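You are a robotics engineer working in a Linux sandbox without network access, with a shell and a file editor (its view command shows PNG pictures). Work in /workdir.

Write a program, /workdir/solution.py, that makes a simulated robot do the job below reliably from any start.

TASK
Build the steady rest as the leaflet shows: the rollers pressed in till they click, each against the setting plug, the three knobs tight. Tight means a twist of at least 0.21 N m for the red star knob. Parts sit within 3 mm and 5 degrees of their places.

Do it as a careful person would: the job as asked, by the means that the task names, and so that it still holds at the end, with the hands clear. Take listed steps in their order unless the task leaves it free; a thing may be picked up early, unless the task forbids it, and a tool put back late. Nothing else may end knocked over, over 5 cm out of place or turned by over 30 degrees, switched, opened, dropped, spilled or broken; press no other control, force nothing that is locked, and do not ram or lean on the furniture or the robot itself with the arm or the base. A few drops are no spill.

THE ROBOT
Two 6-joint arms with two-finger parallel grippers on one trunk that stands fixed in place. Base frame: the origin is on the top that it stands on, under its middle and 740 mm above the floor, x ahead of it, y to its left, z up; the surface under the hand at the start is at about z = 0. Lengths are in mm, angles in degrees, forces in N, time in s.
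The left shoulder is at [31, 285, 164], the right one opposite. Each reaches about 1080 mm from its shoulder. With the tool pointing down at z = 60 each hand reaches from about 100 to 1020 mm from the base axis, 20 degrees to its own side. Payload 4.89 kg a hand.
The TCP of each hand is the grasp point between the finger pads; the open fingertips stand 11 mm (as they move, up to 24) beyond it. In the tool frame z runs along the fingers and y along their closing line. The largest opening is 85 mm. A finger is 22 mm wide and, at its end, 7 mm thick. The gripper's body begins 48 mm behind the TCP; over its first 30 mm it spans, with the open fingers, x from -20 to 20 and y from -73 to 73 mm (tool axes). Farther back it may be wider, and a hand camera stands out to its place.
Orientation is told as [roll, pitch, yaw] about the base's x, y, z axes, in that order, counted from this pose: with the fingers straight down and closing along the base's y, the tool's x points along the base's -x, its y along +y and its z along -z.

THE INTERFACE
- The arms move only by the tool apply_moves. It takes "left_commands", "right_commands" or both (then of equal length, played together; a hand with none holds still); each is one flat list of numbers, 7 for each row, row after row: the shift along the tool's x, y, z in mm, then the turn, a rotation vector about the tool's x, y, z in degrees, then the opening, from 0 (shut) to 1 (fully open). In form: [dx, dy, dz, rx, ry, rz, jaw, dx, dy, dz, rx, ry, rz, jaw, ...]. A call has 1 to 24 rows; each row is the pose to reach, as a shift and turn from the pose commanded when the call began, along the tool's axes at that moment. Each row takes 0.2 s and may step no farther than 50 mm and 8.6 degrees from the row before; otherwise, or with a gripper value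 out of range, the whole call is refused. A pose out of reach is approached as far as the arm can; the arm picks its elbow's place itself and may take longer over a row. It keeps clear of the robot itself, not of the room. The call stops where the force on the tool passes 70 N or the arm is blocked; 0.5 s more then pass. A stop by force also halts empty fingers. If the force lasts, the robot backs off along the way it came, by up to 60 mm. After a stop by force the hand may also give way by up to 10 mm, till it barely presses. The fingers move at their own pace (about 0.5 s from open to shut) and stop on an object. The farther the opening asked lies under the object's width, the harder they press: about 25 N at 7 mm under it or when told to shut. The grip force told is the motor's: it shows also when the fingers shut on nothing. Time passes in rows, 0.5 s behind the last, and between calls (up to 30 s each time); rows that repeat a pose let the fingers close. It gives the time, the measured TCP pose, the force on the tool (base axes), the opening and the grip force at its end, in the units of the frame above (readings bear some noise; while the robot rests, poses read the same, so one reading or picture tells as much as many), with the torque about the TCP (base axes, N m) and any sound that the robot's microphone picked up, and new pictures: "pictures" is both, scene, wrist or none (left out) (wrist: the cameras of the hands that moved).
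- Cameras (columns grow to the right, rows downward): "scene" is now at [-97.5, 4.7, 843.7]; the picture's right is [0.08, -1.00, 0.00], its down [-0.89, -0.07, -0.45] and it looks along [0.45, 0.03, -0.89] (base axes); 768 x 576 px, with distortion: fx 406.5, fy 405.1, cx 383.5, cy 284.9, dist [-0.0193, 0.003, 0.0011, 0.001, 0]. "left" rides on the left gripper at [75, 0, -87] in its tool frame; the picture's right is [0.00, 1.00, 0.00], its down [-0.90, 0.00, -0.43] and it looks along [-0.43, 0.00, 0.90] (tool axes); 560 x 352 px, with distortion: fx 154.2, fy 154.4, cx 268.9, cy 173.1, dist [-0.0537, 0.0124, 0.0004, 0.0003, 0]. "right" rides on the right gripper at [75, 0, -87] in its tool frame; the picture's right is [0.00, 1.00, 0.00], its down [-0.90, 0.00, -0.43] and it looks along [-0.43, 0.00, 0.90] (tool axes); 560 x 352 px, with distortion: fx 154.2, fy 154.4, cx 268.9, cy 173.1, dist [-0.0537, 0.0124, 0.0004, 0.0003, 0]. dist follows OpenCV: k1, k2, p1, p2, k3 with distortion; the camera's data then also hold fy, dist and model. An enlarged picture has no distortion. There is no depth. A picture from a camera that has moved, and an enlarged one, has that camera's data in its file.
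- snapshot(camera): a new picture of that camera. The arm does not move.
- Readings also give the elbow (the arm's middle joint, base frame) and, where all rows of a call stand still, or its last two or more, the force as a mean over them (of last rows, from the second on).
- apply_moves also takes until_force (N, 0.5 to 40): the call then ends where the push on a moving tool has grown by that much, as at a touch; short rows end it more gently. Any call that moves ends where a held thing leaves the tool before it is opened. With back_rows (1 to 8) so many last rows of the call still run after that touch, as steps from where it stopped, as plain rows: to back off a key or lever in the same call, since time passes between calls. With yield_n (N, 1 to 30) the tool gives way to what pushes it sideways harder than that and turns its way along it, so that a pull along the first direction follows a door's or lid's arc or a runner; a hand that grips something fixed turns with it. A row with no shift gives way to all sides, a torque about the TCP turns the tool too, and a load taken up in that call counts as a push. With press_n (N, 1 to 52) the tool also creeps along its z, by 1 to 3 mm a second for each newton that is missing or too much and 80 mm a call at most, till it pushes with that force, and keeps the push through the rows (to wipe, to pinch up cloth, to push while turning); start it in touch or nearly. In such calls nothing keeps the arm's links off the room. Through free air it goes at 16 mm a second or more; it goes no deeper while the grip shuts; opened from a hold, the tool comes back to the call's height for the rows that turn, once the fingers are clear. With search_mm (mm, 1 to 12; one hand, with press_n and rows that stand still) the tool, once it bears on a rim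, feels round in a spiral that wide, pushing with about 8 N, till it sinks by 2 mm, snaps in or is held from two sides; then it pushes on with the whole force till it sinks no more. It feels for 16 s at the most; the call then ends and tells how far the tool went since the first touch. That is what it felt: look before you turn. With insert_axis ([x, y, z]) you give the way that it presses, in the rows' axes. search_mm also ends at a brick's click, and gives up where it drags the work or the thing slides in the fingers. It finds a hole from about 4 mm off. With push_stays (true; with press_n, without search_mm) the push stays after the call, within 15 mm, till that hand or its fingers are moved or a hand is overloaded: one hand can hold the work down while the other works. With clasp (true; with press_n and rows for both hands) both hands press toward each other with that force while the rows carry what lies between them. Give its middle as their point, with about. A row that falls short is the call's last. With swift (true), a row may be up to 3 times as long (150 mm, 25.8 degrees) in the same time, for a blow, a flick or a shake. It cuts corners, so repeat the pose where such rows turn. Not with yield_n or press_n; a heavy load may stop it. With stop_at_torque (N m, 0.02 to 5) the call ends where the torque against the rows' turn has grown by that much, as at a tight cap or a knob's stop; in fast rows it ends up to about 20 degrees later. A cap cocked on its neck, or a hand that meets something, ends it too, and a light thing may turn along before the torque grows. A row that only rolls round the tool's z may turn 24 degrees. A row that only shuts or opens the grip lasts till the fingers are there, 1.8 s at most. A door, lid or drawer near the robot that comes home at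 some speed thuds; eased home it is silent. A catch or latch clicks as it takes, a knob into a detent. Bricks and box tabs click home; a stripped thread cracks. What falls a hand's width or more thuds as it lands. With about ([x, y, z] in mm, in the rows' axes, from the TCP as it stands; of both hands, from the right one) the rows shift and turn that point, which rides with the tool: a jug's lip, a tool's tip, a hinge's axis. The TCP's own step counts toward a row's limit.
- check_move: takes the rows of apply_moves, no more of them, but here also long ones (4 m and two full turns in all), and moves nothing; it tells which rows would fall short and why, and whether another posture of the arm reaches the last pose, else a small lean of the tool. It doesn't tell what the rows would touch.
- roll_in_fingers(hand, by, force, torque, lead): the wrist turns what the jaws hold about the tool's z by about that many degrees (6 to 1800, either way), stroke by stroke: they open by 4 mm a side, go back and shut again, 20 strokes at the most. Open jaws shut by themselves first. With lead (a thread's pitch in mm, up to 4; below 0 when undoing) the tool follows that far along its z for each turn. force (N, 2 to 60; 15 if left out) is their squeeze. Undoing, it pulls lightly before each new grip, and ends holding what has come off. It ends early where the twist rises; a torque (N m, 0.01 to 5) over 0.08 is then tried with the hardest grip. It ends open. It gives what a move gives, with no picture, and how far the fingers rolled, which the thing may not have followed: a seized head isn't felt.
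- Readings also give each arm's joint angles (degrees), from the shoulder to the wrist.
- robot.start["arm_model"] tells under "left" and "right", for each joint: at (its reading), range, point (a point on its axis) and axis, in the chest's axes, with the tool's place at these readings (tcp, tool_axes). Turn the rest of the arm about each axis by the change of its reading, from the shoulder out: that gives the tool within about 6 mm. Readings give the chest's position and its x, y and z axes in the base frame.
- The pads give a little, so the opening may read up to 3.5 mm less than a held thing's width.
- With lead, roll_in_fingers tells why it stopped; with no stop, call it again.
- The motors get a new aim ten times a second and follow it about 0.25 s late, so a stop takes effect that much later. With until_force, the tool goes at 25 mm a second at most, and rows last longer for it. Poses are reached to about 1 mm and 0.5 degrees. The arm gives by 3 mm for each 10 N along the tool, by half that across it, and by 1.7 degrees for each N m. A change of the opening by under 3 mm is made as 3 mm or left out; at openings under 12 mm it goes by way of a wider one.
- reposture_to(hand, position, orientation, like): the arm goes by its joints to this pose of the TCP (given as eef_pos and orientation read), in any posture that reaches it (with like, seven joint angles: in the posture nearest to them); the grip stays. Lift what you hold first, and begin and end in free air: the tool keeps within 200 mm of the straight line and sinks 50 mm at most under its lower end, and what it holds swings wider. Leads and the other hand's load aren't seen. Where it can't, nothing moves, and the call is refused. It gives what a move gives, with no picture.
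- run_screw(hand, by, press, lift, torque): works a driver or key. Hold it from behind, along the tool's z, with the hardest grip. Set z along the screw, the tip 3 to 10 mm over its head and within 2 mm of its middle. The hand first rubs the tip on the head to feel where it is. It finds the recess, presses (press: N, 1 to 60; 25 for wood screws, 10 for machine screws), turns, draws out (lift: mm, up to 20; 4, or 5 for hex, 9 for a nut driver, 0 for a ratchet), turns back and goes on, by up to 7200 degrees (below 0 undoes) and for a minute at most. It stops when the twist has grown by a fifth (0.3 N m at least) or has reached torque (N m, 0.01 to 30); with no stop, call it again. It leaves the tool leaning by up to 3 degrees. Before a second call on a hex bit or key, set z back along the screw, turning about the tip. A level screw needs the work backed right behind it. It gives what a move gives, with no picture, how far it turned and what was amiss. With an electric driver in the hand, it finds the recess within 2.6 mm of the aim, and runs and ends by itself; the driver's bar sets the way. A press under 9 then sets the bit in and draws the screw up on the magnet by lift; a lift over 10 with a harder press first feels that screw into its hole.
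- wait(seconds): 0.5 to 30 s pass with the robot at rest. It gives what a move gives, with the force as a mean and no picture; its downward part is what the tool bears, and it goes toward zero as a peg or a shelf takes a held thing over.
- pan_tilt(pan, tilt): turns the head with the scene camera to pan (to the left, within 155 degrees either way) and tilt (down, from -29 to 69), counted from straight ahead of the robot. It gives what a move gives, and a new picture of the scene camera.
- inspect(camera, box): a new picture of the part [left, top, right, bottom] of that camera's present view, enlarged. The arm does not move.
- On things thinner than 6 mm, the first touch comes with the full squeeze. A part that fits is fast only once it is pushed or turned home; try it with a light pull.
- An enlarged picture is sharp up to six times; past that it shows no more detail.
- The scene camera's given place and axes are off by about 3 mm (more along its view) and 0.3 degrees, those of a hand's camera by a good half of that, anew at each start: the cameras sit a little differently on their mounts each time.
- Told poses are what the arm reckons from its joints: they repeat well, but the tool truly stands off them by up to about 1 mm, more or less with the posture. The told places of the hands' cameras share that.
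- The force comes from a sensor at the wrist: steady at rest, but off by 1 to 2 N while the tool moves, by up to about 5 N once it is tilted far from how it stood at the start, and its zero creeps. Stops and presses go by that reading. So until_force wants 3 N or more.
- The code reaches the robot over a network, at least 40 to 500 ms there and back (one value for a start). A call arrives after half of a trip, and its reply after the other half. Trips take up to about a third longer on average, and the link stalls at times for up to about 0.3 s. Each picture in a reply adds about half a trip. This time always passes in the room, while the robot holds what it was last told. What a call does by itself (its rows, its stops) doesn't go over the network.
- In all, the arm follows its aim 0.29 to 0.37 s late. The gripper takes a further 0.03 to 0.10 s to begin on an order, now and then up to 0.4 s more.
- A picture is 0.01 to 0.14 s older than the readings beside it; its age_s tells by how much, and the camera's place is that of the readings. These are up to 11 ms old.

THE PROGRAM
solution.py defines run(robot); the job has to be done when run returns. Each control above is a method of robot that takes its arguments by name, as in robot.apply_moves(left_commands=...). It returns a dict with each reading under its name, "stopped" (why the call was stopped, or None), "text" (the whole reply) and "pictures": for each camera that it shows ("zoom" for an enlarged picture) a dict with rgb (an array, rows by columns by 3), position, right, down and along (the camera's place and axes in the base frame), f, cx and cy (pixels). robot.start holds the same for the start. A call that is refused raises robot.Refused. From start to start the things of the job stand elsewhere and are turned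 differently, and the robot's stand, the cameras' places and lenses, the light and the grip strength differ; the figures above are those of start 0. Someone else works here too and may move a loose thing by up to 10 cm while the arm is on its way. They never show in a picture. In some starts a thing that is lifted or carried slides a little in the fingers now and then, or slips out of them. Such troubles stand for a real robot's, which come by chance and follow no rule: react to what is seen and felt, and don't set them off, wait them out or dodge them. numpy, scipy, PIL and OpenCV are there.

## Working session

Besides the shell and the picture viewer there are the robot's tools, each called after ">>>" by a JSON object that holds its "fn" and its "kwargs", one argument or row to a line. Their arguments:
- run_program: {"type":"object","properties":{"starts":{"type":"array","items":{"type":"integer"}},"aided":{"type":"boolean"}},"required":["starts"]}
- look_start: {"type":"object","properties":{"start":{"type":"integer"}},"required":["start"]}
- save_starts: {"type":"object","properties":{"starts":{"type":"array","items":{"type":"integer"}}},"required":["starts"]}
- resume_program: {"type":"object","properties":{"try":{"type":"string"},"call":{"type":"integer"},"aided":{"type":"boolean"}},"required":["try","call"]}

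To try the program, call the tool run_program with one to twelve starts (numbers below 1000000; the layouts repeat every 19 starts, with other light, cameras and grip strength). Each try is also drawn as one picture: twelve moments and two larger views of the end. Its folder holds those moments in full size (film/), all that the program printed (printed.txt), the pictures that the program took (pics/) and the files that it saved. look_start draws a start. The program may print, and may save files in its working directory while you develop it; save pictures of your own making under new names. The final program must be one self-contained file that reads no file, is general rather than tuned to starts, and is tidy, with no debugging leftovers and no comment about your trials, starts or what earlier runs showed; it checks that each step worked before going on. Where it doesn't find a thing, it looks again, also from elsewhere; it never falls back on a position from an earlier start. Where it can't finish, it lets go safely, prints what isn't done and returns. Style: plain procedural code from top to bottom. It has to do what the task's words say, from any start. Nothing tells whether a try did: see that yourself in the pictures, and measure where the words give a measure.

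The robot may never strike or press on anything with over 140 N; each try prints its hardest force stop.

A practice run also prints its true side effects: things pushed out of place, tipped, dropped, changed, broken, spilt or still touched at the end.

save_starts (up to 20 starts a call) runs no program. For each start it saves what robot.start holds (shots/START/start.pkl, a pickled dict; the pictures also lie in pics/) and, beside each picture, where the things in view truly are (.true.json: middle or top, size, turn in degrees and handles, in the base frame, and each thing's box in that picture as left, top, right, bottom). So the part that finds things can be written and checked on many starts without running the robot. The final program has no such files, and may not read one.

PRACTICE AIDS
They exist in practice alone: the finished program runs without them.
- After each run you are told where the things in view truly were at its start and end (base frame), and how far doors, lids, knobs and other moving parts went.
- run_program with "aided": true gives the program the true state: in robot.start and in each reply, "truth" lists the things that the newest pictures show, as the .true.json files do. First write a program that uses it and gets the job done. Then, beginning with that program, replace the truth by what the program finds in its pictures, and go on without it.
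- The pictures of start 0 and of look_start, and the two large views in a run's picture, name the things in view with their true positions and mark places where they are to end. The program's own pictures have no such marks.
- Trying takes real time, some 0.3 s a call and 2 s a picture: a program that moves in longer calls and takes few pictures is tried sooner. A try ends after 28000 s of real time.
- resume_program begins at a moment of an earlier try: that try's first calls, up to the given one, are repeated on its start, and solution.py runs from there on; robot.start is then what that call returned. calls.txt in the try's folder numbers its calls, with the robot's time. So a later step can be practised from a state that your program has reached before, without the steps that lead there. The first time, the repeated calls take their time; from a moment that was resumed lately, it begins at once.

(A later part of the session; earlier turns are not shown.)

```bash
cd /workdir/dev; cat i_build.py
```

```text
# ---------------------------------------------------------------- building

def seat_of(hand, kind, angle):
    """Where a part is put on the frame, as this hand sees the frame."""
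    radius, foot = {"plug": (0, SOCKET_FLOOR), "arm": (STUD_RADIUS - 14, RING_TOP),
                    "roller": (STUD_RADIUS - 14 + HOLE[0], RING_TOP + 3), "knob": (STUD_RADIUS, RING_TOP + 14)}[kind]
    yaw = bearing(hand["frame"]["axes"][:, 0]) + angle
    seat = resting(kind, hand["frame"]["at"] + radius * heading(yaw), yaw)
    return dict(seat, at=seat["at"] + foot * UP)


def pose_to_seat(hand, seat, yaw):
    """The pose, of about that yaw, which puts the held part on the seat."""
    held = hand["held"]
    pose = np.array([0, 0, 0, yaw, np.degrees(np.arctan2(held["axes"][0, 2], -held["axes"][2, 2]))])
    if held["kind"] == "arm":
        pose[3] += bearing(seat["axes"][:, 0]) - bearing(tool_axes(pose) @ held["axes"][:, 0])
    pose[:3] = seat["at"] - tool_axes(pose) @ held["at"]
    return unwound(hand, pose)


def yaw_at(hand, seat):
    """A yaw for working at a roller: the fingers close across the arm, the camera outward if the wrist allows."""
    pose = np.array([*seat["at"], bearing(seat["axes"][:, 0]) + 180, 0])
    return unwound(hand, pose)[3] if abs(wrist_turn(hand, pose)) < 165 else unwound(hand, pose - [0, 0, 0, 180, 0])[3]


def bring_over(world, hand, seat, yaw, height):
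    """Carries the part to that height over its seat and measures how it lies in the fingers."""
    require(travel(world, hand, raised(pose_to_seat(hand, seat, yaw), height)), "the frame is out of reach")
    measure_held(hand)
    if seat["kind"] != "roller":
        hand["held"]["at"][1] = 0.0


def insert(hand, seat, yaw, depth, play, force):
    """Lowers the held part by depth into its seat; True if it gets within play of it."""
    pose = pose_to_seat(hand, seat, yaw)
    move(hand, at_height(pose, hand["pose"][2]), raised(pose, depth + 2.5), step=5.0, settle=1, until_force=force)
    centre_over(hand, pose)
    off = hand["at"] - pose[:3]  # DBG
    lower(hand, pose[2] - 5, force, step=1.0)
    require_grip(hand)
    log("  insert", seat["kind"], off, hand["at"] - pose[:3], hand["force"])  # DBG
    return hand["at"][2] - pose[2] < play


def feel_in(hand, seat, yaw, play):
    """Feels round on the rim for the way in; True if the part gets within play of its seat."""
    robot = hand["robot"]
    note(hand, robot.apply_moves(**rows_for(hand, [hand["pose"]] * 3), press_n=6, search_mm=3))
    note(hand, robot.apply_moves(**rows_for(hand, [hand["pose"]] * 6), press_n=1))
    adopt_reading(hand)
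    log("  feel", hand["at"] - pose_to_seat(hand, seat, yaw)[:3], hand["force"])  # DBG
    require_grip(hand)
    return hand["at"][2] - pose_to_seat(hand, seat, yaw)[2] < play


def fit_seated(pictures, seat):
    """The part on or by its seat as the pictures show it, and how far it stands above the seat; or None."""
    rec("seat", pictures, seat=seat)  # DBG
    guesses = [seat]
    if seat["kind"] == "knob":
        guesses = [dict(pose, at=seat["at"]) for pose in rest_poses("knob", seat["at"], [0])]
    level = refine(pictures, match(pictures[:1], guesses, 10, 0.5)[0], [3, 3, 0, 0, 0, 3])
    free = refine(pictures, level, [3, 3, 4, 3, 3, 3])
    log("  seat", show(level), level["at"] - seat["at"], "| dz", free["at"][2] - seat["at"][2], "tilt", tilt(free), "u", free["support"])  # DBG
    if free["support"] > 0.45 and abs(free["at"][2] - seat["at"][2]) < 2.5 and tilt(free) < 4:
        return level
    return None


def check_seat(world, hand, seat):
    """The part on the seat as two views show it, or None."""
    hover = np.array([*seat["at"][:2], seat["at"][2] + SIZE[seat["kind"]][2] / 2 + 80, hand["pose"][3], 0])
    return fit_seated(two_views(world, hand, seat["at"], 55 if seat["kind"] == "arm" else 35, hover), seat)


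def set_plug(world, _):
    hand = fetch(world, "plug")
    seat = seat_of(hand, "plug", 0)
    yaw = wrist_zero(hand, np.array([*seat["at"], 0, 0]))
    bring_over(world, hand, seat, yaw, 30)
    require(insert(hand, seat, yaw, 14, 2.5, 8) or feel_in(hand, seat, yaw, 2.5), "the plug doesn't go into the socket")
    let_go(hand)
    plug = check_seat(world, hand, seat)
    require(plug and apart(plug["at"], seat["at"]) < 2.5, "the plug doesn't sit in the socket")
    world["built"]["plug", 0] = plug


def set_arm(world, angle):
    def suits(hand, part, grasp):
        seat = seat_of(hand, "arm", angle)
        yaw = grasp[3] + bearing(seat["axes"][:, 0]) - bearing(part["axes"][:, 0])
        return abs(wrist_turn(hand, np.array([*point_of(seat, GRIP_POINT["arm"]), yaw, 0]))) < 168

    hand = fetch(world, "arm", suits)
    seat = seat_of(hand, "arm", angle)
    bring_over(world, hand, seat, 0, 35)
    require(insert(hand, seat, 0, 22, 3, 5) or feel_in(hand, seat, 0, 3), "the arm doesn't go over its stud")
    let_go(hand)
    arm = check_seat(world, hand, seat)
    require(arm and apart(arm["at"], seat["at"]) < 7, "the arm doesn't lie between its rails")
    world["built"]["arm", angle] = arm


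def press_till_click(hand):
    """Presses down harder and harder till the roller clicks, and eases off again."""
    touch = hand["pose"]
    for depth in np.arange(3, 10, 1.5):
        if "snap" in hand["heard"] or touch[2] - hand["at"][2] > 3.5:
            break
        move(hand, raised(touch, -depth), step=1.5, settle=1)
        log("  press", depth, hand["at"] - touch[:3], hand["force"], hand["heard"])  # DBG
    move(hand, at_height(touch, hand["at"][2]))
    return "snap" in hand["heard"]


def set_roller(world, angle):
    hand = fetch(world, "roller")
    arm = world["built"]["arm", angle]
    seat = dict(arm, kind="roller", at=point_of(arm, HOLE) + UP)
    yaw = yaw_at(hand, seat)
    bring_over(world, hand, seat, yaw, 36)
    picture = hand_picture(hand, point_of(arm, [-15, 0, 7]), 36)
    seen = refine([picture], match([picture], [arm], 8, 0.4)[0], [2, 2, 0, 0, 0, 2])
    log("  arm", show(seen), point_of(seen, HOLE) - point_of(arm, HOLE))  # DBG
    require(seen["support"] > 0.4, "the arm's hole can't be made out")
    seat["at"] = point_of(seen, HOLE) + UP
    hand["heard"] = ""
    require(insert(hand, seat, yaw, 11, 4.5, 6) or feel_in(hand, seat, yaw, 4.5), "the roller doesn't go into its hole")
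    clicked = press_till_click(hand)
    let_go(hand)
    if not clicked:
        hand["opening"] = 0.0
        require(travel(world, hand, np.array([*seat["at"][:2], seat["at"][2] + 45, yaw, 0])), "the roller is out of reach")
        lower(hand, seat["at"][2] + 30, 3, step=1.0)
        clicked = press_till_click(hand)
        hand["opening"] = 30.0
        move(hand, raised(hand["pose"], 30))
    roller = check_seat(world, hand, seat)
    require(roller and clicked, "the roller didn't click")
    world["built"]["roller", angle] = roller


def measure_gaps(world, hand):
    """How far each roller stands off the plug, as seen from straight above."""
    built = world["built"]
    plug = built["plug", 0]
    zero = wrist_zero(hand, np.array([*plug["at"], 0, 0]))
    poses = [np.array([*(plug["at"] + 75 * heading(yaw))[:2], 135, yaw, 0]) for yaw in zero + np.array([90, -90, 0, 140])]
    require(any(travel(world, hand, pose) for pose in sorted(poses, key=lambda pose: abs(pose[3] - hand["pose"][3]))), "there is no room to look")
    picture = hand_picture(hand, plug["at"] + 15 * UP, 48)
    rec("gaps", [picture], built=built)  # DBG
    for key in [("plug", 0)] + [("roller", angle) for angle in STATIONS]:
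        part = refine([picture], match([picture], [built[key]], 9, 0.4)[0], [2, 2, 0, 0, 0, 0])
        require(part["support"] > 0.4, f"the {key[0]} can't be made out")
        built[key] = part
    gaps = {angle: apart(built["roller", angle]["at"], built["plug", 0]["at"]) - ROLLER_RADIUS for angle in STATIONS}
    log("  gaps", np.array(list(gaps.values())), "plug", built["plug", 0]["at"] - hand["frame"]["at"], [built[k]["support"] for k in built if k[0] in ("plug", "roller")])  # DBG
    return gaps


def slide_to_plug(world, hand, angle, gap):
    """Takes a roller and slides it, with its arm, till it touches the plug."""
    roller = world["built"]["roller", angle]
    inward = -heading(bearing(hand["frame"]["axes"][:, 0]) + angle)
    yaw = yaw_at(hand, dict(roller, axes=turn("z", bearing(-inward))))
    grasp = np.array([*roller["at"][:2], grasps_from_above(roller)[0][2], yaw, 0])
    hand["opening"] = 32.0
    require(travel(world, hand, raised(grasp, 25)), "the roller is out of reach")
    require(move(hand, grasp, step=5.0, until_force=5), "the fingers came down on something by the roller")
    set_opening(hand, 0.0)
    before = hand["at"]  # DBG
    move(hand, slid(hand["pose"], (gap + 2) * inward), step=0.4, until_force=4)
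    log("  slide", gap, (hand["at"] - before) @ inward, hand["force"], hand["stopped"] is not None)  # DBG
    let_go(hand)


def close_gaps(world, _):
    hand = use_hand(world, world["hand"]["name"] if world["hand"] else "right")
    for _ in range(4):
        gaps = measure_gaps(world, hand)
        if max(gaps.values()) < TOUCHING:
            return
        for angle, gap in gaps.items():
            if gap >= TOUCHING:
                slide_to_plug(world, hand, angle, gap)
    raise Setback("a roller stands off the plug")


def set_knob(world, angle):
    hand = fetch(world, "knob")
    seat = seat_of(hand, "knob", angle)
    yaw = wrist_zero(hand, np.array([*seat["at"], 0, 0])) + 140
    bring_over(world, hand, seat, yaw, 30)
    require(insert(hand, seat, yaw, 8, 10, 3), "the knob doesn't get to its stud")
    start = hand["pose"]
    middle = tool_axes(start) @ hand["held"]["at"]
    stroke = [start + [*(middle - turn("z", -by) @ middle - (1 + by * PITCH / 360) * UP), -by, 0] for by in range(0, 281, 20)]
    move(hand, *stroke, turn_step=8.0)
    log("  stroke", hand["at"] - start[:3], hand["force"])  # DBG
    turned = hand["pose"]
    caught = not move(hand, raised(turned, 5), step=0.5, until_force=5)
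    log("  pull", caught, hand["at"] - start[:3], hand["force"])  # DBG
    require_grip(hand)
    require(caught, "the knob's thread didn't catch")
    move(hand, raised(turned, 1), settle=1)
    hand["held"] = None
    for _ in range(3):
        reply = hand["robot"].roll_in_fingers(hand=hand["name"], by=1800, force=15, torque=0.3, lead=PITCH)
        note(hand, reply)
        log("  roll", reply["stopped"], reply.get("fingers rolled"), hand["at"] - start[:3], hand["force"])  # DBG
        if reply["stopped"]:
            break
    adopt_reading(hand)
    hand["opening"] = hand["width"]
    move(hand, raised(hand["pose"], 30), step=10.0)
    knob = check_seat(world, hand, seat)
    require(knob and reply["stopped"], "the knob isn't tight")
    world["built"]["knob", angle] = knob


def recover(world):
    """Frees the hand, and looks round again."""
    hand = world["hand"]
    if hand and hand["held"]:
        move(hand, raised(hand["pose"], 25), step=5.0, until_force=15)
        require_grip(hand)
        set_down(world, hand, 0)
    elif hand:
        set_opening(hand, max(hand["width"], 36))
        move(hand, raised(hand["pose"], 30), step=10.0)
    survey(world)


def run(robot):
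    world = {"robot": robot, "hands": {name: new_hand(robot, name) for name in SIDE}, "hand": None,
             "fixed": [], "loose": [], "built": {}}
    for name, hand in world["hands"].items():
        swing(hand, 140 * SIDE[name])
    steps = [("the plug", set_plug, 0)]
    steps += [(f"arm {number}", set_arm, angle) for number, angle in enumerate(STATIONS, 1)]
    steps += [(f"roller {number}", set_roller, angle) for number, angle in enumerate(STATIONS, 1)]
    steps += [("the rollers against the plug", close_gaps, 0)]
    steps += [(f"knob {number}", set_knob, angle) for number, angle in enumerate(STATIONS, 1)]
    fresh = False
    while steps:
        name, step, angle = steps[0]
        for _ in range(ATTEMPTS):
            try:
                if not fresh:
                    recover(world)
                fresh = True
                log(name)  # DBG
                step(world, angle)
                break
            except (Setback, robot.Refused) as setback:
                print(f"{name}: {setback}")
                log(f"SETBACK {name}: {setback}")  # DBG
                fresh = False
        else:
            break
        steps.pop(0)
    if not steps: measure_gaps(world, world["hand"])  # DBG
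    if world["hand"] and world["hand"]["held"]:
        set_down(world, world["hand"], 0)
    park(world)
    print("Not done: " + ", ".join(name for name, _, _ in steps) if steps else "The steady rest is built.")
```

```bash
cd /workdir/runs; cat 011_start4/log.txt | cut -c1-260
```

```text
17 survey ['frame[360.7, 141.3, 32.0]y0.0t0.0s0.54u0.50', 'leaflet[540.7, 119.4, 0.0]y3.0t0.0s0.84u0.00', 'rack[450.8, -123.5, 7.5]y0.1t0.0s0.78u0.70', 'plug[197.6, 24.0, 26.0]y0.0t0.0s0.77u0.00', 'arm[370.4, 308.4, 7.0]y-172.0t0.0s0.76u0.00', 'arm[148.4, 258.
17 the plug
54 calib right [0.05, -0.48, 0.0, 0.0, 0.0, -0.1, -0.22, 0.13, 0.06, 0.14, 0.09, -0.0, -0.04, 0.02, 0.01, 0.02, 0.04, -0.03] 0.77
63   ident ['plug[197.2, 22.7, 26.0]y-0.1t0.0s0.67u0.86', 'plug[190.8, 11.4, 15.0]y149.7t90.0s0.26u0.10']
72   take plug [197.16, 22.67, 53.0, 60.0, 0.0] [-0.26, 0.03, 0.4] 30.0 [-0.9, -1.4, 0.9]
78   held plug [0.23, 0.09, -0.0] -0.0 0.82 | [0.53, 0.09, -0.19] 0.32 0.83
90   insert plug [0.17, -0.19, 16.4] [0.07, -0.09, -0.0] [0.6, -0.5, -2.3]
99   seat plug[359.4, 139.8, 44.0]y-0.1t0.0s0.75u0.94 [-0.31, 0.01, 0.0] | dz 0.16 tilt 0.08 u 0.94
99 arm 1
106   ident ['arm[370.3, 306.8, 7.0]y-171.8t0.0s0.82u0.91', 'arm[366.7, 309.7, 11.0]y8.2t90.0s0.44u0.46']
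120   take arm [388.15, 309.39, 25.0, 188.21, 0.0] [-0.05, 0.11, 0.6] 22.0 [-0.3, -0.6, 0.5]
130   held arm [0.55, 0.04, -0.0] 0.0 0.93 | [-0.3, 0.04, 1.0] -0.64 0.87
145   insert arm [-0.71, 0.67, 24.6] [-0.01, -0.03, -0.2] [-0.2, -0.3, -2.1]
153   seat arm[392.8, 197.3, 39.0]y59.9t0.0s0.81u0.92 [0.01, 0.41, 0.0] | dz -0.81 tilt 0.22 u 0.93
153 arm 2
160   ident ['arm[148.1, 256.6, 7.0]y-98.1t0.0s0.61u0.94', 'arm[144.6, 255.5, 11.0]y81.9t90.0s0.36u0.49']
170   take arm [150.63, 274.45, 25.0, 81.9, 0.0] [0.27, 0.05, 0.5] 22.0 [-0.5, -1.1, 1.5]
176   held arm [0.92, -0.05, -0.0] -0.0 0.82 | [0.21, -0.03, 0.32] 0.67 0.84
192   insert arm [-0.76, 0.05, 24.5] [-0.86, 0.05, -0.1] [-0.3, 0.0, -1.2]
200   seat arm[293.6, 139.9, 39.0]y-180.0t0.0s0.88u0.90 [-0.14, 0.0, 0.0] | dz -0.49 tilt 0.44 u 0.97
200 arm 3
240 calib left [0.71, 1.13, 0.0, 0.0, 0.0, -0.05, -1.03, 0.83, 2.05, -0.07, 0.08, -0.0, 0.18, -0.09, -0.11, 0.16, -0.03, -0.05] 0.78
248   ident ['arm[405.2, 390.1, 7.0]y17.6t0.0s0.64u0.88', 'arm[401.1, 392.6, 11.0]y17.6t90.0s0.36u0.51']
257   take arm [388.03, 384.7, 25.0, 17.59, 0.0] [0.17, 0.0, 0.2] 22.0 [-0.6, -0.4, 0.4]
264   held arm [-0.41, 0.38, -0.0] -0.0 0.9 | [-1.11, 0.34, 0.86] -0.52 0.9
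278   insert arm [0.99, -0.14, 25.1] [0.09, -0.14, 0.4] [0.3, -0.1, -1.5]
287   seat arm[392.6, 82.8, 39.0]y-60.4t0.0s0.78u0.85 [0.15, 0.02, 0.0] | dz -0.91 tilt 0.29 u 0.91
287 roller 1
294   ident ['roller[389.8, -51.1, 12.0]y-0.1t0.0s0.73u0.88', 'roller[389.4, -50.3, 16.0]y0.0t0.0s0.73u0.53', 'roller[383.2, -52.1, 11.0]y90.1t90.0s0.25u0.21', 'roller[389.3, -52.1, 12.0]y-0.0t180.0s0.38u0.22']
303   take roller [389.83, -51.12, 40.0, -60.0, 0.0] [0.47, -0.38, 0.5] 21.7 [-0.1, -0.2, 0.4]
308   held roller [-0.21, 0.49, 0.0] -0.0 0.74 | [0.1, 0.51, -0.47] -0.07 0.79
308   arm arm[392.6, 197.2, 39.0]y60.0t0.0s0.65u0.67 [-0.14, -0.14, 0.0]
320   insert roller [0.27, -0.06, 12.6] [-0.03, -0.06, 3.6] [-0.2, -0.7, 1.0]
322   press 3.0 [0.1, 0.0, -0.2] [-2.3, 0.1, 8.7] 
323   press 4.5 [-0.1, -0.1, -0.2] [-0.3, 0.2, 10.6] 
325   press 6.0 [0.1, -0.2, -0.4] [-4.1, 0.6, 17.0] 
325   ! snap None [374.0, 165.9, 77.9]
327   press 7.5 [-0.1, -0.2, -1.2] [-2.1, 0.9, 17.6] snap
336   seat roller[374.8, 166.2, 47.0]y59.9t0.0s0.79u0.90 [0.09, -0.01, 0.0] | dz 0.44 tilt 0.29 u 0.89
336 roller 2
344   ident ['roller[357.1, -134.6, 12.0]y-0.1t0.0s0.80u0.90', 'roller[357.3, -133.8, 16.0]y0.0t0.0s0.80u0.52', 'roller[349.9, -134.6, 11.0]y81.2t90.0s0.29u0.21', 'roller[357.7, -135.5, 12.0]y-0.0t180.0s0.44u0.22']
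353   take roller [357.11, -134.6, 40.0, -105.0, 0.0] [0.79, -0.1, -0.2] 21.7 [-0.1, -0.2, 1.0]
360   held roller [-0.5, 0.04, -0.0] 0.0 0.8 | [0.09, 0.04, -0.74] 0.25 0.82
360   arm arm[293.3, 140.3, 39.0]y-179.8t0.0s0.66u0.72 [-0.29, 0.45, 0.0]
372   insert roller [0.19, -0.22, 14.0] [0.19, -0.22, 1.2] [0.0, -0.2, 0.7]
374   press 3.0 [0.2, -0.1, -0.2] [-1.6, 0.4, 8.4] 
376   press 4.5 [0.3, -0.2, -0.3] [-3.0, 1.0, 11.5] 
377   press 6.0 [0.3, -0.2, -0.4] [-4.3, 2.1, 16.9] 
377   ! snap None [329.0, 139.9, 74.5]
379   press 7.5 [0.3, -0.2, -1.5] [-4.7, 2.4, 18.1] snap
388   seat roller[329.1, 139.8, 47.0]y-180.0t0.0s0.82u0.90 [-0.05, -0.59, 0.0] | dz 0.5 tilt 0.05 u 0.9
388 roller 3
398   ident ['roller[542.3, -128.1, 12.0]y-0.0t0.0s0.84u0.92', 'roller[541.4, -128.3, 16.0]y0.0t0.0s0.84u0.53', 'roller[553.0, -125.9, 11.0]y-79.7t90.0s0.21u0.23', 'roller[543.6, -127.7, 12.0]y-0.0t180.0s0.45u0.21']
407   take roller [542.32, -128.12, 40.0, 15.0, 0.0] [-0.02, 0.42, 0.0] 21.7 [-0.2, 0.0, 0.8]
414   held roller [0.35, 0.1, 0.0] 0.0 0.86 | [0.69, 0.09, -0.42] 0.41 0.84
414   arm arm[392.3, 82.7, 39.0]y-60.6t0.0s0.63u0.60 [-0.16, 0.02, 0.0]
427   insert roller [0.27, 0.64, 13.0] [-0.13, 0.54, 1.0] [0.4, -0.6, 1.1]
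429   press 3.0 [0.4, -0.2, -0.1] [-0.7, 0.7, 7.8] 
430   press 4.5 [0.5, -0.3, -0.2] [-2.8, 2.0, 10.9] 
432   press 6.0 [0.7, -0.5, -0.3] [-4.4, 2.6, 16.4] 
432   ! snap None [374.9, 114.7, 74.9]
433   press 7.5 [0.4, -0.2, -1.1] [-4.7, 3.5, 16.9] snap
443   seat roller[375.1, 114.0, 47.0]y-60.5t0.0s0.81u0.91 [0.32, 0.08, 0.0] | dz 0.5 tilt 0.09 u 0.91
443 the rollers against the plug
446   gaps [4.57, 4.44, 4.15] plug [-0.11, -0.19, 12.0] [0.91, 0.88, 0.86, 0.81]
465   slide 4.57 5.23 [0.8, 0.7, 0.2] True
481   slide 4.44 5.4 [-3.5, -0.7, 0.7] False
498   slide 4.15 4.51 [0.6, -0.9, 0.5] True
504   gaps [-0.4, -0.4, -0.24] plug [-0.22, -0.1, 12.0] [0.9, 0.86, 0.86, 0.89]
504 knob 1
513   ident ['knob[202.1, -50.6, 12.0]y24.2t0.0s0.81u0.90', 'knob[203.3, -51.9, 15.0]y70.9t90.0s0.31u0.24', 'knob[202.8, -50.6, 12.0]y28.5t180.0s0.86u0.39']
522   take knob [202.11, -50.56, 34.0, 0.0, 0.0] [-0.11, -0.14, 0.0] 29.3 [-0.8, -0.3, 0.7]
529   held knob [0.49, 0.21, -0.0] -0.0 0.73 | [0.68, 0.21, -0.15] 0.36 0.72
538   insert knob [0.63, -0.38, 10.6] [0.03, -0.18, 6.7] [-0.7, -0.5, 0.6]
549   stroke [-0.3, -0.2, -0.7] [-4.2, 0.4, 3.6]
551   pull True [-0.2, -0.2, -0.7] [-1.3, 0.3, -0.3]
615   roll None 910.0 [0.1, 0.0, -4.5] [0.0, -0.4, -0.2]
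615   ! None the twist at the wrist rose to the torque asked for [399.4, 209.3, 79.6]
683   roll the twist at the wrist rose to the torque asked for 743.0 [0.1, 0.0, -7.1] [0.1, 0.4, -0.1]
690   seat knob[399.9, 209.1, 58.0]y-1.4t0.0s0.81u0.85 [0.43, -0.13, 0.0] | dz -0.29 tilt 0.27 u 0.84
690 knob 2
698   ident ['knob[292.2, -122.7, 12.0]y1.9t0.0s0.75u0.88', 'knob[292.6, -125.3, 15.0]y51.3t90.0s0.33u0.22', 'knob[292.6, -122.4, 12.0]y0.8t180.0s0.82u0.36']
706   take knob [292.15, -122.7, 34.0, -45.0, 0.0] [0.75, -0.6, 0.1] 30.0 [-0.1, -0.1, 0.6]
714   held knob [-0.72, -0.12, -0.0] -0.0 0.2 | [1.72, -0.6, -0.31] -0.85 0.25
714 SETBACK knob 2: the knob has shifted in the fingers
725   set down [170.35, 75.93, 34.12, 69.42, 0.0] [170.1, 75.5, 34.0] [0.5, 0.5, 0.7]
742 survey ['frame[360.8, 141.3, 32.0]y0.1t0.0s0.41u0.41', 'leaflet[542.8, 119.5, 0.0]y3.0t0.0s0.84u0.00', 'rack[450.8, -123.5, 7.5]y0.1t0.0s0.78u0.72', 'roller[375.8, -554.4, 12.0]y0.0t0.0s0.00u0.00', 'knob[169.9, 74.8, 12.0]y0.0t0.0s0.00u0.00', 'knob[250.1, 
742 knob 2
767   ident ['knob[170.3, 73.6, 12.0]y54.0t0.0s0.84u0.91', 'knob[171.6, 72.6, 15.0]y97.9t90.0s0.33u0.25', 'knob[171.3, 74.5, 12.0]y53.4t180.0s0.86u0.39']
776   take knob [170.33, 73.63, 34.0, 0.0, 0.0] [0.17, 0.07, 0.5] 30.0 [0.0, -0.2, 0.9]
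786   held knob [-0.39, 0.01, 0.0] -0.0 0.71 | [-0.29, 0.01, -0.06] 0.36 0.72
795   insert knob [0.43, 0.23, 10.3] [-0.07, 0.03, 6.7] [-0.9, -0.2, 0.5]
806   stroke [0.3, 0.0, -0.8] [-0.8, -0.7, 3.2]
809   pull True [0.4, 0.0, -0.8] [-2.3, -0.9, 0.3]
873   roll None 910.0 [-0.1, 0.0, -3.2] [-0.4, -0.5, -0.1]
873   ! None the twist at the wrist rose to the torque asked for [279.7, 139.8, 81.2]
939   roll the twist at the wrist rose to the torque asked for 743.0 [-0.2, -0.2, -6.0] [-1.0, -0.4, -0.3]
946   seat knob[280.1, 140.0, 58.0]y18.4t0.0s0.70u0.75 [0.31, 0.15, 0.0] | dz -0.2 tilt 0.37 u 0.74
946 knob 3
953   ident ['knob[250.9, -197.0, 12.0]y61.7t0.0s0.85u0.91', 'knob[250.8, -195.9, 15.0]y130.5t90.0s0.33u0.26', 'knob[252.3, -195.9, 12.0]y63.4t180.0s0.89u0.51']
962   take knob [250.87, -197.01, 34.0, 30.0, 0.0] [0.03, -0.39, 0.5] 30.0 [-0.2, -0.2, 0.9]
972   held knob [0.69, 0.43, 0.0] 0.0 0.2 | [1.11, 0.51, -0.75] -0.75 0.19
972 SETBACK knob 3: the knob has shifted in the fingers
982   set down [345.19, -50.08, 34.54, 155.73, 0.0] [345.3, -49.8, 34.7] [-0.4, -0.2, 0.4]
1003 survey ['frame[360.7, 141.4, 32.0]y0.0t0.0s0.39u0.39', 'leaflet[542.7, 119.5, 0.0]y3.0t0.0s0.84u0.00', 'rack[450.8, -123.5, 7.5]y0.1t0.0s0.78u0.71', 'roller[375.8, -554.4, 12.0]y0.0t0.0s0.00u0.00', 'knob[344.4, -48.8, 12.0]y0.0t0.0s0.00u0.00']
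1003 knob 3
1028   ident ['knob[345.2, -50.0, 12.0]y54.1t0.0s0.87u0.82', 'knob[344.8, -51.7, 15.0]y32.2t90.0s0.34u0.21', 'knob[346.6, -49.5, 12.0]y55.8t180.0s0.88u0.39']
1037   take knob [345.2, -49.96, 34.0, 0.0, 0.0] [0.1, 0.06, 0.3] 29.6 [-0.7, -0.3, 1.1]
1047   held knob [0.26, 0.07, 0.0] 0.0 0.38 | [-0.41, 0.07, 0.93] 0.26 0.66
1056   insert knob [-0.37, -0.78, 10.37] [0.13, 0.02, 7.07] [0.4, 0.0, 0.5]
1067   stroke [-0.2, 0.2, -0.8] [2.4, -0.1, 2.6]
1069   pull True [-0.2, 0.2, -0.8] [-0.1, 0.0, 0.1]
1131   roll None 910.0 [-0.2, 0.2, -4.0] [0.0, -0.5, 0.1]
1131   ! None the twist at the wrist rose to the torque asked for [400.1, 71.0, 83.1]
1200   roll the twist at the wrist rose to the torque asked for 743.0 [-0.1, 0.5, -5.2] [-0.3, -0.5, 0.6]
1207   seat knob[400.1, 70.9, 58.0]y8.2t0.0s0.80u0.84 [0.46, 0.42, 0.0] | dz -0.5 tilt 0.16 u 0.84
1210   gaps [-0.32, -0.32, -0.2] plug [0.08, 0.32, 12.0] [0.94, 0.7, 0.86, 0.9]
```

```bash
cd /workdir/runs; cat 011_start12/log.txt | cut -c1-330 | head -70; ls 011_start12 011_start12/film
```

```text
19 survey ['frame[364.9, -4.5, 32.0]y-0.1t0.0s0.56u0.82', 'leaflet[570.9, 15.1, 0.0]y-2.0t0.0s0.86u0.00', 'rack[454.1, -267.5, 7.5]y-0.6t0.0s0.75u0.43', 'plug[327.2, -135.6, 26.0]y0.0t0.0s0.71u0.00', 'arm[309.2, 164.4, 7.0]y-152.0t0.0s0.74u0.00', 'arm[180.8, 147.6, 7.0]y160.0t0.0s0.69u0.00', 'arm[471.2, 165.6, 7.0]y-44.0t0.0s0.6
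19 the plug
54 calib right [0.35, 0.42, 0.0, 0.0, 0.0, 0.16, 0.55, 0.74, -3.74, 0.18, -0.01, -0.0, -0.19, 0.04, 0.11, 0.03, 0.12, -0.06] 0.81
62   ident ['plug[322.5, -141.1, 26.0]y-0.1t0.0s0.62u0.83', 'plug[336.9, -157.0, 15.0]y29.8t90.0s0.22u0.10']
70   take plug [322.48, -141.07, 53.0, 45.0, 0.0] [-0.48, 0.07, 0.6] 29.7 [-0.9, 0.4, 0.6]
74   held plug [-0.35, 0.06, 0.0] 0.0 0.66 | [0.45, 0.18, -0.85] 0.37 0.82
86   insert plug [0.26, -0.37, 16.85] [0.56, -0.27, 0.65] [-0.2, 1.1, -2.2]
93   seat plug[359.4, -9.9, 44.0]y0.0t0.0s0.64u0.90 [0.12, 0.18, 0.0] | dz 0.23 tilt 0.16 u 0.9
93 arm 1
99   ident ['arm[303.5, 159.3, 7.0]y-151.7t0.0s0.74u0.87', 'arm[299.2, 160.8, 11.0]y28.4t90.0s0.40u0.46']
107   take arm [319.39, 167.8, 25.0, 28.31, 0.0] [0.41, -0.4, 0.2] 22.0 [-0.3, 1.4, -0.4]
116   held arm [-0.07, -0.61, -0.0] 0.0 0.69 | [-0.84, -0.61, 0.69] 0.25 0.74
130   insert arm [-0.24, 0.31, 24.4] [0.16, -0.39, 0.2] [-0.6, 0.9, -2.2]
137   seat arm[391.6, 46.5, 39.0]y60.0t0.0s0.82u0.94 [-0.66, -0.52, 0.0] | dz -1.54 tilt 0.26 u 0.99
137 arm 2
144   ident ['arm[464.2, 160.0, 7.0]y-46.0t0.0s0.54u0.94', 'arm[462.9, 156.5, 11.0]y133.9t90.0s0.35u0.47']
152   take arm [451.74, 172.92, 25.0, -46.04, 0.0] [0.06, -0.02, 0.2] 0.0 [-0.1, 1.1, 0.2]
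152 SETBACK arm 2: the fingers missed the arm
168 survey ['frame[364.9, -4.5, 32.0]y-0.1t0.0s0.51u0.79', 'leaflet[570.9, 15.0, 0.0]y-2.0t0.0s0.86u0.00', 'rack[454.1, -267.5, 7.5]y-0.6t0.0s0.75u0.43', 'arm[180.8, 147.6, 7.0]y160.0t0.0s0.69u0.00', 'arm[482.0, 265.2, 7.0]y-40.0t0.0s0.63u0.00', 'arm[416.0, 52.8, 7.0]y60.0t0.0s0.59u0.00', 'roller[448.5, -139.1, 12.0]y0.0t0.0s0.0
168 arm 2
218 calib left [1.77, 0.58, 0.0, 0.0, 0.0, 0.33, -0.77, 1.6, 0.61, -0.07, 0.02, -0.01, -0.21, 0.08, 0.24, -0.1, 0.03, 0.05] 0.78
218 SETBACK arm 2: neither hand can get at the arm
234 survey ['frame[364.9, -4.5, 32.0]y-0.1t0.0s0.51u0.79', 'leaflet[570.9, 15.0, 0.0]y-2.0t0.0s0.86u0.00', 'rack[454.1, -267.5, 7.5]y-0.7t0.0s0.75u0.43', 'arm[180.8, 147.6, 7.0]y160.0t0.0s0.69u0.00', 'arm[482.0, 265.2, 7.0]y-40.0t0.0s0.62u0.00', 'arm[416.0, 52.8, 7.0]y60.0t0.0s0.59u0.00', 'roller[448.7, -139.0, 12.0]y0.0t0.0s0.0
234 arm 2
266 SETBACK arm 2: neither hand can get at the arm
278 survey ['frame[364.9, -4.5, 32.0]y-0.1t0.0s0.51u0.80', 'leaflet[570.9, 15.0, 0.0]y-2.0t0.0s0.86u0.00', 'rack[454.1, -267.5, 7.5]y-0.7t0.0s0.75u0.43', 'arm[180.8, 147.6, 7.0]y160.0t0.0s0.69u0.00', 'arm[482.0, 265.2, 7.0]y-40.0t0.0s0.62u0.00', 'arm[416.0, 52.8, 7.0]y60.0t0.0s0.59u0.00', 'roller[448.4, -139.0, 12.0]y0.0t0.0s0.0
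278 arm 2
309 SETBACK arm 2: neither hand can get at the arm
321 survey ['frame[364.9, -4.5, 32.0]y-0.1t0.0s0.51u0.80', 'leaflet[570.9, 15.0, 0.0]y-2.0t0.0s0.86u0.00', 'rack[454.1, -267.5, 7.5]y-0.6t0.0s0.75u0.43', 'arm[180.8, 147.6, 7.0]y160.0t0.0s0.69u0.00', 'arm[482.0, 265.2, 7.0]y-40.0t0.0s0.62u0.00', 'arm[416.0, 52.8, 7.0]y60.0t0.0s0.59u0.00', 'roller[448.5, -139.0, 12.0]y0.0t0.0s0.0
321 arm 2
353 SETBACK arm 2: neither hand can get at the arm
365 survey ['frame[364.9, -4.5, 32.0]y-0.1t0.0s0.51u0.79', 'leaflet[570.9, 15.0, 0.0]y-2.0t0.0s0.86u0.00', 'rack[454.1, -267.5, 7.5]y-0.7t0.0s0.75u0.43', 'arm[180.8, 147.6, 7.0]y160.0t0.0s0.69u0.00', 'arm[482.0, 265.2, 7.0]y-40.0t0.0s0.62u0.00', 'arm[416.0, 52.8, 7.0]y60.0t0.0s0.59u0.00', 'roller[448.6, -139.0, 12.0]y0.0t0.0s0.0
365 arm 2
396 SETBACK arm 2: neither hand can get at the arm
408 survey ['frame[364.9, -4.5, 32.0]y-0.1t0.0s0.51u0.79', 'leaflet[570.9, 15.0, 0.0]y-2.0t0.0s0.86u0.00', 'rack[454.1, -267.5, 7.5]y-0.7t0.0s0.75u0.43', 'arm[180.8, 147.6, 7.0]y160.0t0.0s0.69u0.00', 'arm[482.0, 265.2, 7.0]y-40.0t0.0s0.63u0.00', 'arm[416.0, 52.8, 7.0]y60.0t0.0s0.59u0.00', 'roller[448.7, -139.2, 12.0]y0.0t0.0s0.0
408 arm 2
440 SETBACK arm 2: neither hand can get at the arm
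011_start12:
calls.txt
film
film.png
log.txt
pics
printed.txt
rec.pkl
solution.py

011_start12/film:
00_0s.png
01_34s.png
02_59s.png
03_86s.png
04_109s.png
05_135s.png
06_161s.png
07_205s.png
08_248s.png
09_311s.png
10_366s.png
11_449s.png
```

```bash
cd /workdir/runs; grep -v "  press\|  ident" 011_start2/log.txt | cut -c1-300 | head -60
```

```text
20 survey ['frame[263.2, -12.0, 32.0]y0.1t0.0s0.60u0.79', 'leaflet[445.2, -127.7, 0.0]y2.0t0.0s0.79u0.00', 'rack[353.2, -273.9, 7.5]y0.2t0.0s0.73u0.41', 'plug[78.8, -184.8, 26.0]y0.0t0.0s0.76u0.00', 'arm[232.4, -242.4, 7.0]y180.0t0.0s0.76u0.00', 'arm[393.2, 192.0, 7.0]y-100.0t0.0s0.75u0.00', 'arm[21
20 the plug
52 calib left [-2.13, -0.25, 0.0, 0.0, 0.0, -0.32, 1.28, -1.22, 0.62, 0.07, -0.01, 0.01, 0.01, 0.02, -0.01, -0.16, -0.05, 0.09] 0.81
65   take plug [74.58, -184.27, 53.0, -0.0, 0.0] [0.62, -0.03, 0.4] 29.9 [-0.5, 0.5, 0.9]
71   held plug [-1.1, -0.82, -0.0] -0.0 0.69 | [-0.46, -0.92, -0.68] 0.1 0.86
81   insert plug [0.3, 0.16, 16.28] [0.1, -0.04, 0.78] [0.1, -1.0, -1.6]
88   seat plug[259.9, -10.0, 44.0]y-0.3t0.0s0.81u0.90 [-0.15, 0.31, 0.0] | dz 0.38 tilt 0.46 u 0.9
88 arm 1
101   take arm [246.91, -241.47, 25.0, 1.39, 0.0] [0.29, -0.13, 0.6] 22.0 [-0.1, 0.0, 0.0]
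102   ! None stopped in row 4 (left hand): the held thing left the tool; the commanded pose is now the measured one [250.3, -230.7, 120.6]
104 SETBACK arm 1: the arm slipped out of the fingers
120 survey ['frame[263.2, -12.0, 32.0]y0.1t0.0s0.57u0.79', 'leaflet[445.2, -127.6, 0.0]y2.0t0.0s0.79u0.00', 'rack[353.2, -274.0, 7.5]y0.2t0.0s0.72u0.41', 'arm[393.2, 192.0, 7.0]y-100.0t0.0s0.75u0.00', 'arm[210.8, 297.6, 7.0]y-156.0t0.0s0.68u0.00', 'roller[295.2, -178.2, 12.0]y0.0t0.0s0.00u0.00', 'ro
120 arm 1
152 calib right [0.21, -0.03, 0.0, 0.0, 0.0, -0.15, 0.15, -0.29, -3.75, -0.1, 0.04, 0.0, 0.05, 0.07, -0.05, 0.05, -0.01, -0.1] 0.84
171   take arm [394.62, 213.37, 25.0, -99.64, 0.0] [0.08, 0.63, 0.7] 22.0 [0.0, 0.0, 0.6]
179   held arm [-1.08, 0.71, -0.0] -0.0 0.47 | [-1.11, 0.81, 2.72] 2.98 0.99
193   insert arm [0.34, 0.21, 23.93] [0.54, 0.11, -0.77] [0.5, -0.3, -1.0]
199   seat arm[293.2, 47.9, 39.0]y60.2t0.0s0.75u0.93 [-0.06, 0.02, 0.0] | dz -0.61 tilt 0.5 u 0.95
199 arm 2
212   take arm [225.11, 310.51, 25.0, 25.52, 0.0] [-0.11, 0.09, 0.1] 22.0 [0.8, 0.0, 0.5]
218   held arm [0.67, 0.45, -0.0] 0.0 0.85 | [-0.31, 0.45, 0.94] 0.09 0.9
230   insert arm [0.55, 0.23, 25.3] [0.35, 0.03, 5.9] [0.6, -0.1, -1.8]
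230   ! None stopped in row 3 (right hand): it sank and bears again, or is held from two sides; the commanded pose is now the measured one [213.0, -10.0, 56.8]
238   feel [0.15, -0.67, -0.3] [0.1, 0.3, -0.1]
244   seat arm[194.6, -9.3, 39.0]y179.3t0.0s0.81u0.92 [0.32, -0.04, 0.0] | dz -0.82 tilt 0.58 u 0.98
244 arm 3
244 SETBACK arm 3: no loose arm is in view
260 survey ['frame[263.4, -11.9, 32.0]y-0.1t0.0s0.50u0.73', 'leaflet[445.4, -126.1, 0.0]y2.0t0.0s0.79u0.00', 'rack[353.2, -274.0, 7.5]y0.2t0.0s0.72u0.42', 'roller[295.2, -178.2, 12.0]y0.0t0.0s0.00u0.00', 'roller[307.5, -321.2, 12.0]y0.0t0.0s0.00u0.00', 'roller[353.9, -275.8, 12.0]y0.0t0.0s0.00u0.00'
260 arm 3
260 SETBACK arm 3: no loose arm is in view
260 survey ['frame[263.4, -11.9, 32.0]y-0.1t0.0s0.50u0.73', 'leaflet[445.4, -126.1, 0.0]y2.0t0.0s0.79u0.00', 'rack[353.2, -273.9, 7.5]y0.2t0.0s0.73u0.41', 'roller[295.2, -178.2, 12.0]y0.0t0.0s0.00u0.00', 'roller[307.4, -321.1, 12.0]y0.0t0.0s0.00u0.00', 'roller[353.8, -275.9, 12.0]y0.0t0.0s0.00u0.00'
260 arm 3
260 SETBACK arm 3: no loose arm is in view
260 survey ['frame[263.4, -11.9, 32.0]y-0.1t0.0s0.50u0.73', 'leaflet[445.4, -126.1, 0.0]y2.0t0.0s0.79u0.00', 'rack[353.2, -273.9, 7.5]y0.2t0.0s0.72u0.42', 'roller[295.2, -178.2, 12.0]y0.0t0.0s0.00u0.00', 'roller[307.5, -321.2, 12.0]y0.0t0.0s0.00u0.00', 'roller[353.9, -275.9, 12.0]y0.0t0.0s0.00u0.00'
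260 arm 3
260 SETBACK arm 3: no loose arm is in view
260 survey ['frame[263.4, -11.9, 32.0]y-0.1t0.0s0.50u0.73', 'leaflet[445.4, -126.1, 0.0]y2.0t0.0s0.79u0.00', 'rack[353.2, -274.0, 7.5]y0.2t0.0s0.72u0.42', 'roller[295.3, -178.2, 12.0]y0.0t0.0s0.00u0.00', 'roller[307.5, -321.2, 12.0]y0.0t0.0s0.00u0.00', 'roller[353.9, -275.9, 12.0]y0.0t0.0s0.00u0.00'
260 arm 3
260 SETBACK arm 3: no loose arm is in view
260 survey ['frame[263.4, -11.9, 32.0]y-0.0t0.0s0.50u0.73', 'leaflet[445.4, -126.0, 0.0]y2.0t0.0s0.79u0.00', 'rack[353.2, -274.0, 7.5]y0.2t0.0s0.72u0.42', 'roller[295.2, -178.2, 12.0]y0.0t0.0s0.00u0.00', 'roller[307.5, -321.2, 12.0]y0.0t0.0s0.00u0.00', 'roller[354.0, -275.9, 12.0]y0.0t0.0s0.00u0.00'
260 arm 3
260 SETBACK arm 3: no loose arm is in view
260 survey ['frame[263.4, -11.9, 32.0]y-0.1t0.0s0.50u0.72', 'leaflet[445.4, -126.1, 0.0]y2.0t0.0s0.79u0.00', 'rack[353.2, -274.0, 7.5]y0.2t0.0s0.72u0.42', 'roller[295.3, -178.2, 12.0]y0.0t0.0s0.00u0.00', 'roller[307.5, -321.2, 12.0]y0.0t0.0s0.00u0.00', 'roller[353.9, -275.8, 12.0]y0.0t0.0s0.00u0.00'
260 arm 3
260 SETBACK arm 3: no loose arm is in view
```

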